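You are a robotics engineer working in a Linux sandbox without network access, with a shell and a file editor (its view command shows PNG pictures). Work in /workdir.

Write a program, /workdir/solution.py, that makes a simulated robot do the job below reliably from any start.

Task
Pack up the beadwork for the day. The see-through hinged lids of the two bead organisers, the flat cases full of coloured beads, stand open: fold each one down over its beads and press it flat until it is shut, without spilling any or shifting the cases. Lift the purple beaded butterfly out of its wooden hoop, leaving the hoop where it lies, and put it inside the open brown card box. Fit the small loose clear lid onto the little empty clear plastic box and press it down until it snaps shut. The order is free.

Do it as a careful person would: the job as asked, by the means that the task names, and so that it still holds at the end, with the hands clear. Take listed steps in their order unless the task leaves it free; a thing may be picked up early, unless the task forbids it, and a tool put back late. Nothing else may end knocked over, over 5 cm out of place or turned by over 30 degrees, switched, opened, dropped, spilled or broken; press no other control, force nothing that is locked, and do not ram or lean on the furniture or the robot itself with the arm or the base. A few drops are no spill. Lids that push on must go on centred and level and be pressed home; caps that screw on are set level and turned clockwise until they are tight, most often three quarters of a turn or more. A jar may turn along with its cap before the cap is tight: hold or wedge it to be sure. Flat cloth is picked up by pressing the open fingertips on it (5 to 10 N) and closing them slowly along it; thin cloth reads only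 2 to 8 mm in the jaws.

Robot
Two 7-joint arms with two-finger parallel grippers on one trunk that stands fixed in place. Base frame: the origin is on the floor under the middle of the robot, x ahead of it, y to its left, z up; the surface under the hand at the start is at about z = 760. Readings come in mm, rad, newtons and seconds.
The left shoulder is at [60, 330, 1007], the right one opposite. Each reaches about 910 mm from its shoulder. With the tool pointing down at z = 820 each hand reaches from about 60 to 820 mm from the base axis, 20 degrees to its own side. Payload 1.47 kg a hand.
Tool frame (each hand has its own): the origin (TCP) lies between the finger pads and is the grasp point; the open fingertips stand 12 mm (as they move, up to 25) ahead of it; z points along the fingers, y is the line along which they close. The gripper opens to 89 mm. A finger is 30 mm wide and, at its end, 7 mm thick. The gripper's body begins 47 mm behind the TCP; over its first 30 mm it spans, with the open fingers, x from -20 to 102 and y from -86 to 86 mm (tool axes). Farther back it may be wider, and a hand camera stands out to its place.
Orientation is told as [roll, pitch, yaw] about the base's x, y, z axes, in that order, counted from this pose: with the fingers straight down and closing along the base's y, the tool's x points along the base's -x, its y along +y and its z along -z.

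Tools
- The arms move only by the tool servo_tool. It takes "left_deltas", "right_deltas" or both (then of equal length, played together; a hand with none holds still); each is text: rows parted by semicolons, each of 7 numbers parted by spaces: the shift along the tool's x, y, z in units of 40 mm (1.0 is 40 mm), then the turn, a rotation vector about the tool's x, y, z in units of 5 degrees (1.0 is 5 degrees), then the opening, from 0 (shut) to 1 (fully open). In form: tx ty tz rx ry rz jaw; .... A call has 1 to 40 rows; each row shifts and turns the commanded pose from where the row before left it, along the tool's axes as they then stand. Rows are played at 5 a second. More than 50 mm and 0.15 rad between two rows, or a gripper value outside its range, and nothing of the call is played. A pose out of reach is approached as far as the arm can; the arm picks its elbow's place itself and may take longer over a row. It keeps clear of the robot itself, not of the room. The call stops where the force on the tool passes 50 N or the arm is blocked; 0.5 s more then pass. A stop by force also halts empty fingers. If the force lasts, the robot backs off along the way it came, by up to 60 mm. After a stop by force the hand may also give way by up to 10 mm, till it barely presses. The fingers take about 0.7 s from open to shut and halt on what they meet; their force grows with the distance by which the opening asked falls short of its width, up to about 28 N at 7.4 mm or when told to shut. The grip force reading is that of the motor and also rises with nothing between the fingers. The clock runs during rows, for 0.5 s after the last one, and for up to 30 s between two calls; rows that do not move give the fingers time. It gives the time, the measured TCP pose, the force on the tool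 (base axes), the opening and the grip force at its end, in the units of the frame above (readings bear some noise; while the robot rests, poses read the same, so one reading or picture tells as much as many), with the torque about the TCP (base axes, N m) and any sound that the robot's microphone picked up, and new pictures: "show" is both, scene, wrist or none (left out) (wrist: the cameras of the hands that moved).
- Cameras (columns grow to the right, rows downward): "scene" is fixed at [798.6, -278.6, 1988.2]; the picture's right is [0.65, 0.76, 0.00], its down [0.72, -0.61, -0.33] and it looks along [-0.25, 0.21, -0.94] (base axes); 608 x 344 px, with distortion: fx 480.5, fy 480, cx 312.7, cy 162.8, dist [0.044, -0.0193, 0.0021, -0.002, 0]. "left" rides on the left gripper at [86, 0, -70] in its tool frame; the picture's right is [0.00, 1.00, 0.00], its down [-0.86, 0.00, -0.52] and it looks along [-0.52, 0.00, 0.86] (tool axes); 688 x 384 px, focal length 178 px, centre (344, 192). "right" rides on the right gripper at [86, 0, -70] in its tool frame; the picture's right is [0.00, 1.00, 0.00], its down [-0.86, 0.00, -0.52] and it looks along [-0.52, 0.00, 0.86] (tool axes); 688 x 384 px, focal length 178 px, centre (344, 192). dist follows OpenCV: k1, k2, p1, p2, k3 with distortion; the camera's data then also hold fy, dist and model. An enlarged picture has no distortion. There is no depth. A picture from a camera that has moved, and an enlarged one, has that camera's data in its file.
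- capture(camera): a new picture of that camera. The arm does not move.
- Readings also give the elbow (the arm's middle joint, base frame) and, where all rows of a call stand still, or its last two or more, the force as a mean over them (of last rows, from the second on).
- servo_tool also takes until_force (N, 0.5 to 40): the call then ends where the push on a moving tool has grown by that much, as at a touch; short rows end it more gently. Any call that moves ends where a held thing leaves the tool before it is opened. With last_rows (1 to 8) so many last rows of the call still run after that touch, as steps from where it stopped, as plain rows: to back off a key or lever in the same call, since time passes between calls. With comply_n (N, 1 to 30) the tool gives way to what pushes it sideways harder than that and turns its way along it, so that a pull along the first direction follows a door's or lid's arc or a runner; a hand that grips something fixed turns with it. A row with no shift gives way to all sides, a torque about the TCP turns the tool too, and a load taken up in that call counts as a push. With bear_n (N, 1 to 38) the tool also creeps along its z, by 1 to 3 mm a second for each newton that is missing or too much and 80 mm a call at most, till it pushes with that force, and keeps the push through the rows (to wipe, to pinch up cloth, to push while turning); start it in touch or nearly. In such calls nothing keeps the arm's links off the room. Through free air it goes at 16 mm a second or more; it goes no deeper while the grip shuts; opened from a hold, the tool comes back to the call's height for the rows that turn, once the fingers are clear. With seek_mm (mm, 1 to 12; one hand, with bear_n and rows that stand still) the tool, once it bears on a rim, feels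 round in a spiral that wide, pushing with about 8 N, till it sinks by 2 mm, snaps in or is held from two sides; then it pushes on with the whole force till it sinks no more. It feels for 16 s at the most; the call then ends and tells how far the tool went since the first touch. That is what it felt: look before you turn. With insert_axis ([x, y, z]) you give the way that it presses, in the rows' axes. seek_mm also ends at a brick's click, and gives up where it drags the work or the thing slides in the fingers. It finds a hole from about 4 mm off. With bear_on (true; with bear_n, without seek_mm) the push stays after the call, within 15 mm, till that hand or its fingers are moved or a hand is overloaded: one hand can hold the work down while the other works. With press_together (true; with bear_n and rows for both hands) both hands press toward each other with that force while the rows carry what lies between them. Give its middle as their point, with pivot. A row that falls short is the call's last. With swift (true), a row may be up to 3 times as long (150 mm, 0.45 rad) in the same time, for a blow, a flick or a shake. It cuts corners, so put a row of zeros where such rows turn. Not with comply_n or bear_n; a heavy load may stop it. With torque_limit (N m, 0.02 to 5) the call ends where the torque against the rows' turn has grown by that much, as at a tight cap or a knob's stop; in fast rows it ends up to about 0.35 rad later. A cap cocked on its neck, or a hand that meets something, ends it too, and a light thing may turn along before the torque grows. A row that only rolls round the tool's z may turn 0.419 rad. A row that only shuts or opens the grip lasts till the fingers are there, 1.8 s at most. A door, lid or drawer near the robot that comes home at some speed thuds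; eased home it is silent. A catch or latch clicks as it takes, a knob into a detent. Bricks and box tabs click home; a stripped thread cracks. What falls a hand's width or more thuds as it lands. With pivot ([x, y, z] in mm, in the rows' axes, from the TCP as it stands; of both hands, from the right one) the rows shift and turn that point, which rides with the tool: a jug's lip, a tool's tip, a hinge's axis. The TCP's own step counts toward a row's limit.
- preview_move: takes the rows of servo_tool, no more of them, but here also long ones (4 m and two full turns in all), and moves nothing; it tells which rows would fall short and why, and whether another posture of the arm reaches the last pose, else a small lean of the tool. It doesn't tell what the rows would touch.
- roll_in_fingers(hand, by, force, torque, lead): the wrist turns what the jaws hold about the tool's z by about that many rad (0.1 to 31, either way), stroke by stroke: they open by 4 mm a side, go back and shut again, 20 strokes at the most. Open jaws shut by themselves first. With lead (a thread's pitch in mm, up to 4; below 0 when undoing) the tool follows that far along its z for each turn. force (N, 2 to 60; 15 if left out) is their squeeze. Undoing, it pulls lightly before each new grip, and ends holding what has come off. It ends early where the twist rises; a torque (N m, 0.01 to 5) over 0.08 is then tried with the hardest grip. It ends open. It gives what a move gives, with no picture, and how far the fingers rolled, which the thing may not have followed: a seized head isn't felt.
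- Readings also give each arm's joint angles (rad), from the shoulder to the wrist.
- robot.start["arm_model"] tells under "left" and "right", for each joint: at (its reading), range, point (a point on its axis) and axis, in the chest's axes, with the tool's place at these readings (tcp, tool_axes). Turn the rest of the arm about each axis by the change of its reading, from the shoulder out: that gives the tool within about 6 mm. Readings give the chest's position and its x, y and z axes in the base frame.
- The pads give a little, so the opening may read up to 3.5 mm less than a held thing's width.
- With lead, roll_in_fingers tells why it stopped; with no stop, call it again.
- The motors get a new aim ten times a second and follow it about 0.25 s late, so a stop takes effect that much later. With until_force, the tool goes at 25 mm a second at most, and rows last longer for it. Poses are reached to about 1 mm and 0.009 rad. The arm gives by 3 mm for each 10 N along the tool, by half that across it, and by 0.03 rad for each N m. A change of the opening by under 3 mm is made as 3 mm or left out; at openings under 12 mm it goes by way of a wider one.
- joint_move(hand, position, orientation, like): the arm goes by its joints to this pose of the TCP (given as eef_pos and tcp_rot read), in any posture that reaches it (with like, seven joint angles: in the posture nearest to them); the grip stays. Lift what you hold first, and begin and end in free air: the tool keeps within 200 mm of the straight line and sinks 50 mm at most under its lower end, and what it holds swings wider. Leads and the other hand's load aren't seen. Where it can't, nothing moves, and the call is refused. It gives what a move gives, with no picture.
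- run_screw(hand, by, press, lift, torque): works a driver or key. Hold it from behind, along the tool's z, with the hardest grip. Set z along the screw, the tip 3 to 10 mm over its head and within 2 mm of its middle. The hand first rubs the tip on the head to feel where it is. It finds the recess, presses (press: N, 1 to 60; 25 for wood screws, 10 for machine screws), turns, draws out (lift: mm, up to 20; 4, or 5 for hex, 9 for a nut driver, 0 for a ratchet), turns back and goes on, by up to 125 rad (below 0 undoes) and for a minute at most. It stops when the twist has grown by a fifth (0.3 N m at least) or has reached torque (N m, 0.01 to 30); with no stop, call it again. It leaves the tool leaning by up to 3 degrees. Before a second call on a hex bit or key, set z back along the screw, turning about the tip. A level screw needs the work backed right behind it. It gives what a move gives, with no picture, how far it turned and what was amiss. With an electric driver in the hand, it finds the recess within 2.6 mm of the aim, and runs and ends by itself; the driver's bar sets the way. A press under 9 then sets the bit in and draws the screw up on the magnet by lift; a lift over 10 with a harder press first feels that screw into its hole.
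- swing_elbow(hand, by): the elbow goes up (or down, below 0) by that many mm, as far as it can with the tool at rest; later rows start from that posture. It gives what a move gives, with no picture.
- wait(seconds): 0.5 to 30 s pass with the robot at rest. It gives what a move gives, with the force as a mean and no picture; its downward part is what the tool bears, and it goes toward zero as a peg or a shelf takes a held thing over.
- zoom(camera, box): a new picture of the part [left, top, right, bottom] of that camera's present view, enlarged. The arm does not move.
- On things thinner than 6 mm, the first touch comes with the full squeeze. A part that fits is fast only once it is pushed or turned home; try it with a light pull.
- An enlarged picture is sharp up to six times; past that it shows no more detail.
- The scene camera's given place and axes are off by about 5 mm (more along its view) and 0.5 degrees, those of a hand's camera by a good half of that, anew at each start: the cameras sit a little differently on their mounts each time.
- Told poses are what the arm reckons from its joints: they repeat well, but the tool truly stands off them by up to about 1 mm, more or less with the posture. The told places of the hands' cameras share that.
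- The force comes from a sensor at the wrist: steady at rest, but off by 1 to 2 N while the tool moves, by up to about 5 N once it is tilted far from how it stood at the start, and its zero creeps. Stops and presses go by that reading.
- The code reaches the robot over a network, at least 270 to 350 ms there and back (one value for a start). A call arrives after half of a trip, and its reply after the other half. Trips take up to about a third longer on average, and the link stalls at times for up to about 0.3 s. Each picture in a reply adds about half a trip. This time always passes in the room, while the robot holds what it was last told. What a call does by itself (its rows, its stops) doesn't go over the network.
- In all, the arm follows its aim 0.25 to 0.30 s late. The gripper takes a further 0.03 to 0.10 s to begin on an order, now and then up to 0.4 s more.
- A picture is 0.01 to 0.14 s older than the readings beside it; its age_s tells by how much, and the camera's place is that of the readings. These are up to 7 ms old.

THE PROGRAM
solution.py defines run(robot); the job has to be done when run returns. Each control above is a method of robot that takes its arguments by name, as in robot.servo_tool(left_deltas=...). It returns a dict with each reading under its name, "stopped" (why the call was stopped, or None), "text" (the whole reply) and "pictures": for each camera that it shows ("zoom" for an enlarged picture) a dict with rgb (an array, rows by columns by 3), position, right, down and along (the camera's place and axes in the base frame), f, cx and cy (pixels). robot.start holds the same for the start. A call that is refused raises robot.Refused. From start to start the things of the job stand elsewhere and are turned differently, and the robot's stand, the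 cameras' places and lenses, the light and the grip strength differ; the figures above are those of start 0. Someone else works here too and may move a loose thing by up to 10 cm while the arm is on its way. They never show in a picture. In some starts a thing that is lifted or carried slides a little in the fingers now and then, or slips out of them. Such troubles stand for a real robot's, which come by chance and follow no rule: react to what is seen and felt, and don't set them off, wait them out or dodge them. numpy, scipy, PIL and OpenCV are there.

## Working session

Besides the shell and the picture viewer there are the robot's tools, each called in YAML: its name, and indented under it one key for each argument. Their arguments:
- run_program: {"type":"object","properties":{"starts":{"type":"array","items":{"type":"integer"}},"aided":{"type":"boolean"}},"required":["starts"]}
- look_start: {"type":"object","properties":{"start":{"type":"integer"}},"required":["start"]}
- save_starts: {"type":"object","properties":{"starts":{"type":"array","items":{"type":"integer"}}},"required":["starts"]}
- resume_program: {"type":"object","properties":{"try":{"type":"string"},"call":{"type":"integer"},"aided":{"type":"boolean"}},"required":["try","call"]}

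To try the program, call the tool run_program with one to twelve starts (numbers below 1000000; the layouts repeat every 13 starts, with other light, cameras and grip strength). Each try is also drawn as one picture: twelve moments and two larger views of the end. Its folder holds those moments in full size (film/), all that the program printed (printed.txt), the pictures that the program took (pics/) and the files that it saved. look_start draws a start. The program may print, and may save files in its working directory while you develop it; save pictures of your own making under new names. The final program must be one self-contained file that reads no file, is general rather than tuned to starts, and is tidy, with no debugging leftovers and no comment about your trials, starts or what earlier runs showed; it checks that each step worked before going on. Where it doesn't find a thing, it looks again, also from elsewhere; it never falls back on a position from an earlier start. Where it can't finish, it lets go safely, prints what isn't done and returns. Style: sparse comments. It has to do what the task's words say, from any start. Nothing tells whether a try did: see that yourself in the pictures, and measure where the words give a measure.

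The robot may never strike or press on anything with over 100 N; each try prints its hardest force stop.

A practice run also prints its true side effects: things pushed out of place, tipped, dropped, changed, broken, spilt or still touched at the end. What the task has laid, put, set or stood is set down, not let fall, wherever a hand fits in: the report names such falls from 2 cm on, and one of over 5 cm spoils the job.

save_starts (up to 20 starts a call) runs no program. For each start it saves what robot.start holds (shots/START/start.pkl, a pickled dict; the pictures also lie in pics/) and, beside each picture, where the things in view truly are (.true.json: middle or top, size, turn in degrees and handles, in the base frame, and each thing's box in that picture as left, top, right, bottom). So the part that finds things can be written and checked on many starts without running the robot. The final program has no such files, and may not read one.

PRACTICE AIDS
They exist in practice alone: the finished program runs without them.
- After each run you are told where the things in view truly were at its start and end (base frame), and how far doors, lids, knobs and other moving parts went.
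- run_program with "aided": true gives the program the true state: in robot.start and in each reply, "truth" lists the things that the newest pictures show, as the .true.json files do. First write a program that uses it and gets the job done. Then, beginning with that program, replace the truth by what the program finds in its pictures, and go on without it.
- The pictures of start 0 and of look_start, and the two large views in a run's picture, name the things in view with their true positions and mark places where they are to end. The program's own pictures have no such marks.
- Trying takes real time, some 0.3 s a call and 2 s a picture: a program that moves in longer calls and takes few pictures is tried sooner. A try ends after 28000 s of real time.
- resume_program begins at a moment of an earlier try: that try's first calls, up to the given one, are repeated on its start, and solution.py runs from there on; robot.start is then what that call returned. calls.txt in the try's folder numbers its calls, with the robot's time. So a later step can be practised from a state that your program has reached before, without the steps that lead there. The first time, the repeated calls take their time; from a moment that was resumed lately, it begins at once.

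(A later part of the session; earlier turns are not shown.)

resume_program:
  try: "012_start2"
  call: 13
  aided: true

```text
start 2: the program ran to its end; ended at 85 s after 36 calls; force stops 0; side effects: findings box/cap is still touched; picture: runs/017_start2/film.png
truly, at the start (base frame, mm): cut bead organiser lid middle [659.0, -63.0, 831.0], turned to 91.0 degrees (shut 0.0, open 180.0); seed bead organiser lid middle [626.0, 239.0, 846.0], turned to 91.0 degrees (shut 0.0, open 180.0); beaded felt butterfly middle [778.0, 65.0, 777.0], turned -90.0 degrees; brown gift box top [377.0, 292.0, 761.0], turned -80.0 degrees; small findings box middle [336.0, -181.0, 769.0], turned -19.0 degrees; small findings box lid middle [430.0, -110.0, 763.0], turned -90.0 degrees; brown gift box middle [377.0, 292.0, 777.0], turned -80.0 degrees; tailor's chalk middle [562.0, -244.0, 763.0], turned -55.0 degrees; seed bead organiser middle [679.0, 190.0, 775.0], turned 47.0 degrees; black felt sheet middle [674.0, 102.0, 764.0], turned -90.0 degrees; cut bead organiser middle [698.0, -22.0, 775.0], turned 137.0 degrees
truly, at the end (base frame, mm): cut bead organiser lid middle [659.0, -63.0, 831.0], turned to 91.0 degrees (shut 0.0, open 180.0); seed bead organiser lid middle [626.0, 239.0, 846.0], turned to 91.0 degrees (shut 0.0, open 180.0); beaded felt butterfly middle [778.0, 65.0, 777.0], turned -90.0 degrees; brown gift box top [377.0, 292.0, 761.0], turned -80.0 degrees; small findings box middle [334.0, -183.0, 769.0], turned -22.0 degrees; small findings box lid middle [334.0, -183.0, 787.0], turned 158.0 degrees; tailor's chalk middle [562.0, -244.0, 763.0], turned -55.0 degrees; brown gift box middle [377.0, 292.0, 777.0], turned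 -80.0 degrees; cut bead organiser middle [698.0, -22.0, 775.0], turned 137.0 degrees; brown gift box lid middle [370.0, -580.0, 767.0], turned -90.0 degrees; seed bead organiser middle [679.0, 190.0, 775.0], turned 47.0 degrees; black felt sheet middle [674.0, 102.0, 764.0], turned -90.0 degrees; wool pressing mat middle [710.0, -400.0, 766.0], turned -90.0 degrees; linen square middle [715.0, -404.0, 773.0], its own corners [[609.0, -304.0, 773.0], [611.0, -498.0, 773.0], [808.0, -498.0, 776.0], [806.0, -303.0, 773.0]], 100% lying open
truly, parts that move: cut bead organiser lid turns from 0 (shut) to 180 (open) degrees: 91 at the start, 91 to 91 on the way, 91 at the end; seed bead organiser lid turns from 0 (shut) to 180 (open) degrees: 91 at the start, 91 to 91 on the way, 91 at the end
(0, 0, 0) z -0.3 [array([ 2. ,  2.6, -0.3]), array([2.6, 1.5, 0.9]), ([336.0, -182.0, 769.0], -19.0, 0), array([-1.7, -1.9,  0.9]), [([334.0, -182.0, 769.0], -20.0, 0), ([334.0, -182.0, 781.0], 160.0, 5)]] [-0.1  0.1 -0.1] [-0.7 -1.9 -2.9] [] [([335.0, -183.0, 769.0], -19.0, 0), ([335.0, -183.0, 778.0], 160.0, 0)]
(1, 1, 0) z -0.2 [array([-2.6, -1.9, -0.2]), array([-2.4, -1.9,  0.6]), ([335.0, -183.0, 769.0], -20.0, 0), array([2. , 1.9, 0.5]), [([337.0, -182.0, 769.0], -21.0, 0), ([337.0, -182.0, 781.0], 159.0, 5)]] [-0.2  0.  -0.2] [ 1.6  1.5 -2.6] [] [([337.0, -182.0, 769.0], -21.0, 0), ([337.0, -182.0, 778.0], 160.0, 0)]
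(-1, -1, 0) z -1.0 [array([ 2. ,  1.9, -1. ]), array([1.9, 2.1, 0.1]), ([339.0, -182.0, 769.0], -21.0, 0), array([-2.5, -1.8,  0.3]), [([333.0, -183.0, 769.0], -21.0, 0), ([333.0, -183.0, 781.0], 159.0, 5)]] [-0.4  0.   0.2] [-1.5 -1.  -2.6] [] [([334.0, -184.0, 769.0], -21.0, 0), ([334.0, -183.0, 778.0], 160.0, 0)]
(1, -1, 1.5) z -0.5 [array([-2. , -2.3, -0.5]), array([-2.1, -2.3,  0.4]), ([334.0, -184.0, 769.0], -21.0, 0), array([1.4, 2.1, 0.4]), [([336.0, -184.0, 769.0], -20.0, 0), ([337.0, -184.0, 781.0], 160.0, 5)]] [-0.1  0.2 -0.4] [ 1.1  2.1 -2.6] [] [([336.0, -184.0, 769.0], -20.0, 0), ([336.0, -184.0, 778.0], 160.0, 0)]
(-1, 1, -1.5) z -0.3 [array([ 2.4,  0.9, -0.3]), array([2.4, 2.4, 0.7]), ([336.0, -184.0, 769.0], -20.0, 0), array([-1.7, -1.5,  0.7]), [([334.0, -183.0, 769.0], -22.0, 0), ([333.0, -184.0, 781.0], 158.0, 5)]] [-0.2  0.2 -0.4] [-1.5 -0.5 -2.7] [] [([334.0, -183.0, 769.0], -22.0, 0), ([334.0, -183.0, 778.0], 158.0, 0)]
```

```bash
cd /workdir; ls; ls dev runs; cat dev/lib0.py
```

```text
dev
pics
runs
shots
solution.py
start0
dev:
e1.py
e10.py
e2.py
e3.py
e4.py
e5.py
e6.py
e7.py
e8.py
e9.py
lib0.py
m0.png
m12.png
m6.png
mont.py
outl.py
st.py
summ.py
t.png
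t2.png
tile.py
util.py

runs:
002_start2
003_start2
004_start2
005_start2
006_start2
007_start2
008_start2
009_start2
010_start2
011_start2
012_start2
013_start2
014_start2
015_start2
016_start2
017_start2
import numpy as np, cv2, pickle
from scipy.spatial.transform import Rotation as Rot
R0=np.diag([-1.,1.,-1.])
def rpy2R(r): return Rot.from_euler('xyz',r).as_matrix()@R0
def R2rpy(R): return Rot.from_matrix(R@R0).as_euler('xyz')
def Rz(a): return Rot.from_rotvec([0,0,a]).as_matrix()
def down(yaw,tilt=0.,tdir=0.):
    ax=np.array([np.sin(tdir),-np.cos(tdir),0])
    return Rot.from_rotvec(ax*tilt).as_matrix()@Rz(yaw)@R0
D=np.radians
def project(c,P):
    d=np.atleast_2d(P)-c['position']
    x=d@c['right']/(d@c['along']); y=d@c['down']/(d@c['along'])
    if 'dist' in c and c['dist'] is not None:
        k1,k2,p1,p2,k3=c['dist']; r2=x*x+y*y; k=1+k1*r2+k2*r2*r2+k3*r2**3
        x,y=x*k+2*p1*x*y+p2*(r2+2*x*x),y*k+p1*(r2+2*y*y)+2*p2*x*y
    return np.stack([c['f']*x+c['cx'],c.get('fy',c['f'])*y+c['cy']],-1)
class Arm:
    def __init__(s,robot,side):
        s.r=robot;s.side=side;s.read(robot.start);s.jaw=min(1,s.width/89);s.sync()
    def sync(s): s.cp,s.cR=s.p.copy(),s.R.copy()
    def read(s,o):
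        s.o=o;k=s.side
        s.p=np.array(o[k+'_eef_pos'],float);s.R=rpy2R(o[k+'_tcp_rot']);s.width=o[k+'_width'];s.F=np.array(o[k+'_ft_force']);s.q=np.array(o[k+'_joint angles'])
    def rows(s,way,step=40,astep=0.13):
        p,R=s.cp,s.cR;out=[];j0=s.jaw
        for w in way:
            p1=np.array(w[0],float) if w[0] is not None else p;R1=w[1] if w[1] is not None else R;j=w[2] if len(w)>2 and w[2] is not None else j0
            rv=Rot.from_matrix(R.T@R1).as_rotvec()
            n=max(1,int(np.ceil(max(np.linalg.norm(p1-p)/step,np.linalg.norm(rv)/astep))))
            dp=(p1-p)/n;dR=Rot.from_rotvec(rv/n).as_matrix()
            for i in range(n):
                out.append(list(R.T@dp/40)+list(np.degrees(rv/n)/5)+[j]);R=R@dR
            p=p1;R=R1;j0=j
        s.jaw=j0;s.cp,s.cR=p,R
        return out
    def play(s,rows,**kw):
        for i in range(0,len(rows),40):
            t='; '.join(' '.join('%.5f'%v for v in r) for r in rows[i:i+40])
            o=s.r.servo_tool(**{s.side+'_deltas':t},**kw);s.read(o)
            if o['stopped']:
                if 'as much as was asked' not in o['stopped']: print('STOP',o['stopped'])
                s.cp=s.p.copy();break
        return o
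    def go(s,p=None,R=None,jaw=None,step=40,astep=0.13,**kw):
        return s.play(s.rows([(p,R,jaw)],step,astep),**kw)
    def jm(s,p,R,like=None):
        kw={} if like is None else {'like':list(map(float,like))}
        o=s.r.joint_move(hand=s.side,position=list(map(float,p)),orientation=list(map(float,R2rpy(R))),**kw);s.read(o);s.cp,s.cR=np.array(p,float),R;return o
    def st(s,tag=''):
        print(tag,s.side,'t',s.o['time_s'],'p',s.p,'err',np.round(s.p-s.cp,1),np.round(Rot.from_matrix(s.R@s.cR.T).as_rotvec()*1000).astype(int),'w',s.width,'F',s.F,'gf',s.o[s.side+'_gripper_force'],extra(s.o))
def truth(o):
    return {t['name']+('_top' if 'top' in t else ''):t for t in o.get('truth',[])}
def zoom_at(robot,cam,c,P,half,asp=688/384):
    u=project(c,P)[0]
    H,W=c['rgb'].shape[:2]
    b=[max(0,u[0]-half*asp),max(0,u[1]-half),min(W,u[0]+half*asp),min(H,u[1]+half)]
    return robot.zoom(camera=cam,box=[int(round(v)) for v in b])

def extra(o):
    return [l[:150] for l in o['text'].split('\n') if not l.startswith(('left_','right_','chest','time_s','truth','left joints','right joints','stopped in'))]
def ang(o):
    return {k[:4]:t['now'] for k,t in truth(o).items() if 'organiser lid' in k}
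Z=np.array([0,0,1.])
def camR_pose(P,yaw,dist,tilt=0.,tdir=0.):
    R=down(yaw,tilt,tdir)
    al=R@np.array([-0.516,0,0.857])
    return np.array(P)-al*dist-R@np.array([86,0,-70.]),R
def lidpose(H,d,a,r,h,R):
    u=np.cos(a)*d+np.sin(a)*Z;n=-np.sin(a)*d+np.cos(a)*Z
    s=15*abs(n@R[:,0])+7*abs(n@R[:,1])
    return H+r*u+(h+s)*n-25*R[:,2]
```

```bash
cd /workdir; cat dev/e10.py; cat dev/util.py dev/tile.py dev/st.py dev/outl.py; cat shots/2/pics/000_scene.true.json | head -c 5000
```

```text
def sb(o):
    return [(t['centre'],t.get('yaw'),t.get('tilt')) for k,t in truth(o).items() if 'findings' in k]
def run(robot):
    A=Arm(robot,'right');A.jaw=0.38
    o=robot.start
    A.go([336,-181,812],down(np.pi+D(-19)));A.cp=A.p.copy()
    for k,(dx,dy,dyaw) in enumerate([(0,0,0),(1,1,0),(-1,-1,0),(1,-1,1.5),(-1,1,-1.5)]):
        t=truth(o)['small findings box'];a=D(t['yaw']+dyaw)
        R=down(np.pi+a);B=Rz(a)
        c=np.array([t['centre'][0],t['centre'][1],777.4])+B@[dx,dy,0]
        sg=1 if k%2==0 else -1
        Tl=Rot.from_rotvec(B@np.array([-0.066,0.052,0])*sg).as_matrix()
        lid=np.array([0,0,24.4])
        def pose(off,z,T,piv=np.zeros(3)):
            Rr=T@R
            return c+B@np.array([off*sg,off*sg,0])+z*Z-Rr@lid,Rr
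        o=A.go(*pose(2.3,5,Tl))
        p,Rr=pose(2.3,-3,Tl)
        o=A.go(p,Rr,step=0.6,until_force=1.5);z=(A.p+Rr@lid)[2]-777.4
        def rel(): return np.round(B.T@(A.p+A.R@lid-c),1)
        r0=rel();o=A.go(*pose(2.3,z+1.1,Tl));r1=rel();s0=sb(o)[0]
        o=A.go(*pose(-1.8,z+1.1,Tl),step=1.2);s1=[r0,r1,s0,rel(),sb(o)]
        o=A.play(A.rows([pose(-1.8,z+0.0,Rot.from_rotvec(B@np.array([-0.033,0.026,0])*sg).as_matrix()),pose(-1.6,z-1.3,np.eye(3))],step=0.4,astep=0.02));f=A.F.copy()
        o=A.go(A.cp-5*Z,step=0.6,until_force=2.5);print((dx,dy,dyaw),'z %.1f'%z,s1,f,rel(),extra(o),sb(o))
        o=A.go(A.p+9*Z,step=3)
import json,cv2,numpy as np,sys
sys.path.insert(0,'/workdir/dev')
def load(f):
    c=json.load(open(f[:-4]+'.json'))
    c={k:(np.array(v,float) if isinstance(v,list) else v) for k,v in c.items()}
    c['rgb']=cv2.imread(f)[...,::-1].copy();return c
import sys,cv2,numpy as np
out=sys.argv[1];cols=int(sys.argv[2]);sc=float(sys.argv[3]);fs=sys.argv[4:]
ims=[cv2.imread(f) for f in fs]
H=max(i.shape[0] for i in ims);W=max(i.shape[1] for i in ims)
rows=(len(ims)+cols-1)//cols
M=np.zeros((rows*H,cols*W,3),np.uint8)
for k,i in enumerate(ims):
    i=i.copy();cv2.putText(i,fs[k].split('/')[-1][:-4],(3,14),0,.5,(0,255,255),1)
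    M[k//cols*H:k//cols*H+i.shape[0],k%cols*W:k%cols*W+i.shape[1]]=i
cv2.imwrite(out,cv2.resize(M,None,fx=sc,fy=sc,interpolation=cv2.INTER_AREA if sc<1 else cv2.INTER_CUBIC))
from util import *
from lib0 import *
cs=[load(f'runs/005_start2/pics/{n}_zoom.png') for n in ['044','046','049','051','054']]
res=0.3
a=D(-20);ex=np.array([np.cos(a),np.sin(a),0]);ey=np.array([-np.sin(a),np.cos(a),0]);C=np.array([785,65,0.])
xs=np.arange(60,-65,-res);ys=np.arange(80,-80,-res)
U,V=np.meshgrid(xs,ys,indexing='ij')
B=C+U[...,None]*ex+V[...,None]*ey
def warp(c,z):
    u=project(c,(B+z*Z).reshape(-1,3)).reshape(U.shape+(2,)).astype(np.float32)-0.5
    return cv2.remap(c['rgb'],u[...,0],u[...,1],cv2.INTER_LINEAR)
zs=np.arange(758,798,0.5);S=[]
def nz(w):
    g=np.log(w.astype(np.float32).mean(2)+10);g=cv2.GaussianBlur(g,(0,0),1)-cv2.GaussianBlur(g,(0,0),5);return g
for z in zs:
    g=[nz(warp(c,z)) for c in cs[:3]]
    bl=lambda x:cv2.GaussianBlur(x,(0,0),5)
    S.append(sum(bl(g[i]*g[j])/np.sqrt(bl(g[i]**2)*bl(g[j]**2)+1e-9) for i,j in[(0,1),(1,2),(0,2)]))
S=np.array(S);Hh=zs[S.argmax(0)];Q=S.max(0)
w=warp(cs[0],778)[...,::-1];im=cv2.resize(w,None,fx=2.4,fy=2.4)
for i in range(10,U.shape[0],14):
    for j in range(10,U.shape[1],14):
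        if Q[i,j]>1.3: cv2.putText(im,'%.0f'%(Hh[i,j]-700),(int(j*2.4)-8,int(i*2.4)+5),0,.45,(0,255,0),1)
cv2.imwrite('dev/t2.png',im)
from util import *
from lib0 import *
c=load('runs/003_start2/pics/060_zoom.png')
res=1/6
a=D(-20);ex=np.array([np.cos(a),np.sin(a),0]);ey=np.array([-np.sin(a),np.cos(a),0]);C=np.array([782,65,0.])
xs=np.arange(70,-90,-res);ys=np.arange(85,-80,-res)
U,V=np.meshgrid(xs,ys,indexing='ij')
B=C+U[...,None]*ex+V[...,None]*ey+(777+0.17*U)[...,None]*Z
u=project(c,B.reshape(-1,3)).reshape(U.shape+(2,)).astype(np.float32)-0.5
w=cv2.remap(c['rgb'],u[...,0],u[...,1],cv2.INTER_CUBIC)[...,::-1].copy()
w=(255*(w/255.)**0.7).astype(np.uint8)
for k in range(-90,90,10):
    y=int((70-k)/res);x=int((85-k)/res)
    cv2.line(w,(0,y),(2000,y),(0,160,0),1);cv2.line(w,(x,0),(x,2000),(0,160,0),1)
    cv2.putText(w,str(k),(2,y-2),0,.45,(0,255,255),1);cv2.putText(w,str(k),(x+2,12),0,.45,(0,255,255),1)
cv2.imwrite('dev/t2.png',w)
{"time_s": 0.0, "things": [{"name": "cut bead organiser lid", "centre": [659.0, -63.0, 831.0], "handles": [[658.0, -57.0, 883.0]], "moves": "turns", "axis": [0.73, -0.69, 0.0], "pivot": [663.0, -59.0, 781.0], "now": 91.0, "shut_open": [0.0, 180.0], "box": [320, 201, 385, 325]}, {"name": "seed bead organiser lid", "centre": [626.0, 239.0, 846.0], "handles": [[597.0, 201.0, 913.0]], "moves": "turns", "axis": [-0.68, -0.73, 0.0], "pivot": [630.0, 235.0, 781.0], "now": 91.0, "shut_open": [0.0, 180.0], "box": [341, 82, 431, 144]}, {"name": "beaded felt butterfly", "centre": [778.0, 65.0, 777.0], "size": [121.0, 126.0, 25.0], "yaw": -90.0, "tilt": 0, "foot_top_z": [764.0, 789.0], "box": [393, 194, 452, 253]}, {"name": "brown gift box", "top": [377.0, 292.0, 761.0], "size": [147.0, 127.0], "yaw": -80.0}, {"name": "small findings box", "centre": [336.0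, -181.0, 769.0], "size": [50.0, 40.0, 18.0], "yaw": -19.0, "tilt": 0, "foot_top_z": [760.0, 778.0], "box": [161, 248, 192, 277]}, {"name": "small findings box lid", "centre": [430.0, -110.0, 763.0], "size": [53.0, 43.0, 5.0], "yaw": -90.0, "tilt": 0, "foot_top_z": [760.0, 765.0], "box": [220, 231, 248, 260]}, {"name": "brown gift box", "centre": [377.0, 292.0, 777.0], "size": [150.0, 130.0, 35.0], "yaw": -80.0, "tilt": 0, "foot_top_z": [760.0, 795.0], "box": [244, 31, 315, 106]}, {"name": "tailor's chalk", "centre": [562.0, -244.0, 763.0], "size": [41.0, 38.0, 6.0], "yaw": -55.0, "tilt": 0, "foot_top_z": [760.0, 766.0], "box": [258, 325, 280, 346]}, {"name": "seed bead organiser", "centre": [679.0, 190.0, 775.0], "size": [187.0, 128.0, 21.0], "yaw": 47.0, "tilt": 0, "foot_top_z": [764.0, 785.0], "box": [344, 110, 447, 197]}, {"name": "black felt sheet", "centre": [674.0, 102.0, 764.0], "size": [461.0, 311.0, 1.0], "yaw": -90.0, "tilt": 0, "foot_top_z": [763.0, 764.0], "box": [271, 75, 480, 326]}, {"name": "cut bead organiser", "centre": [698.0, -22.0, 775.0], "size": [246.0, 98.0, 21.0], "yaw": 137.0, "tilt": 0, "foot_top_z": [764.0, 785.0], "box": [325, 188, 422, 318]}]}
```

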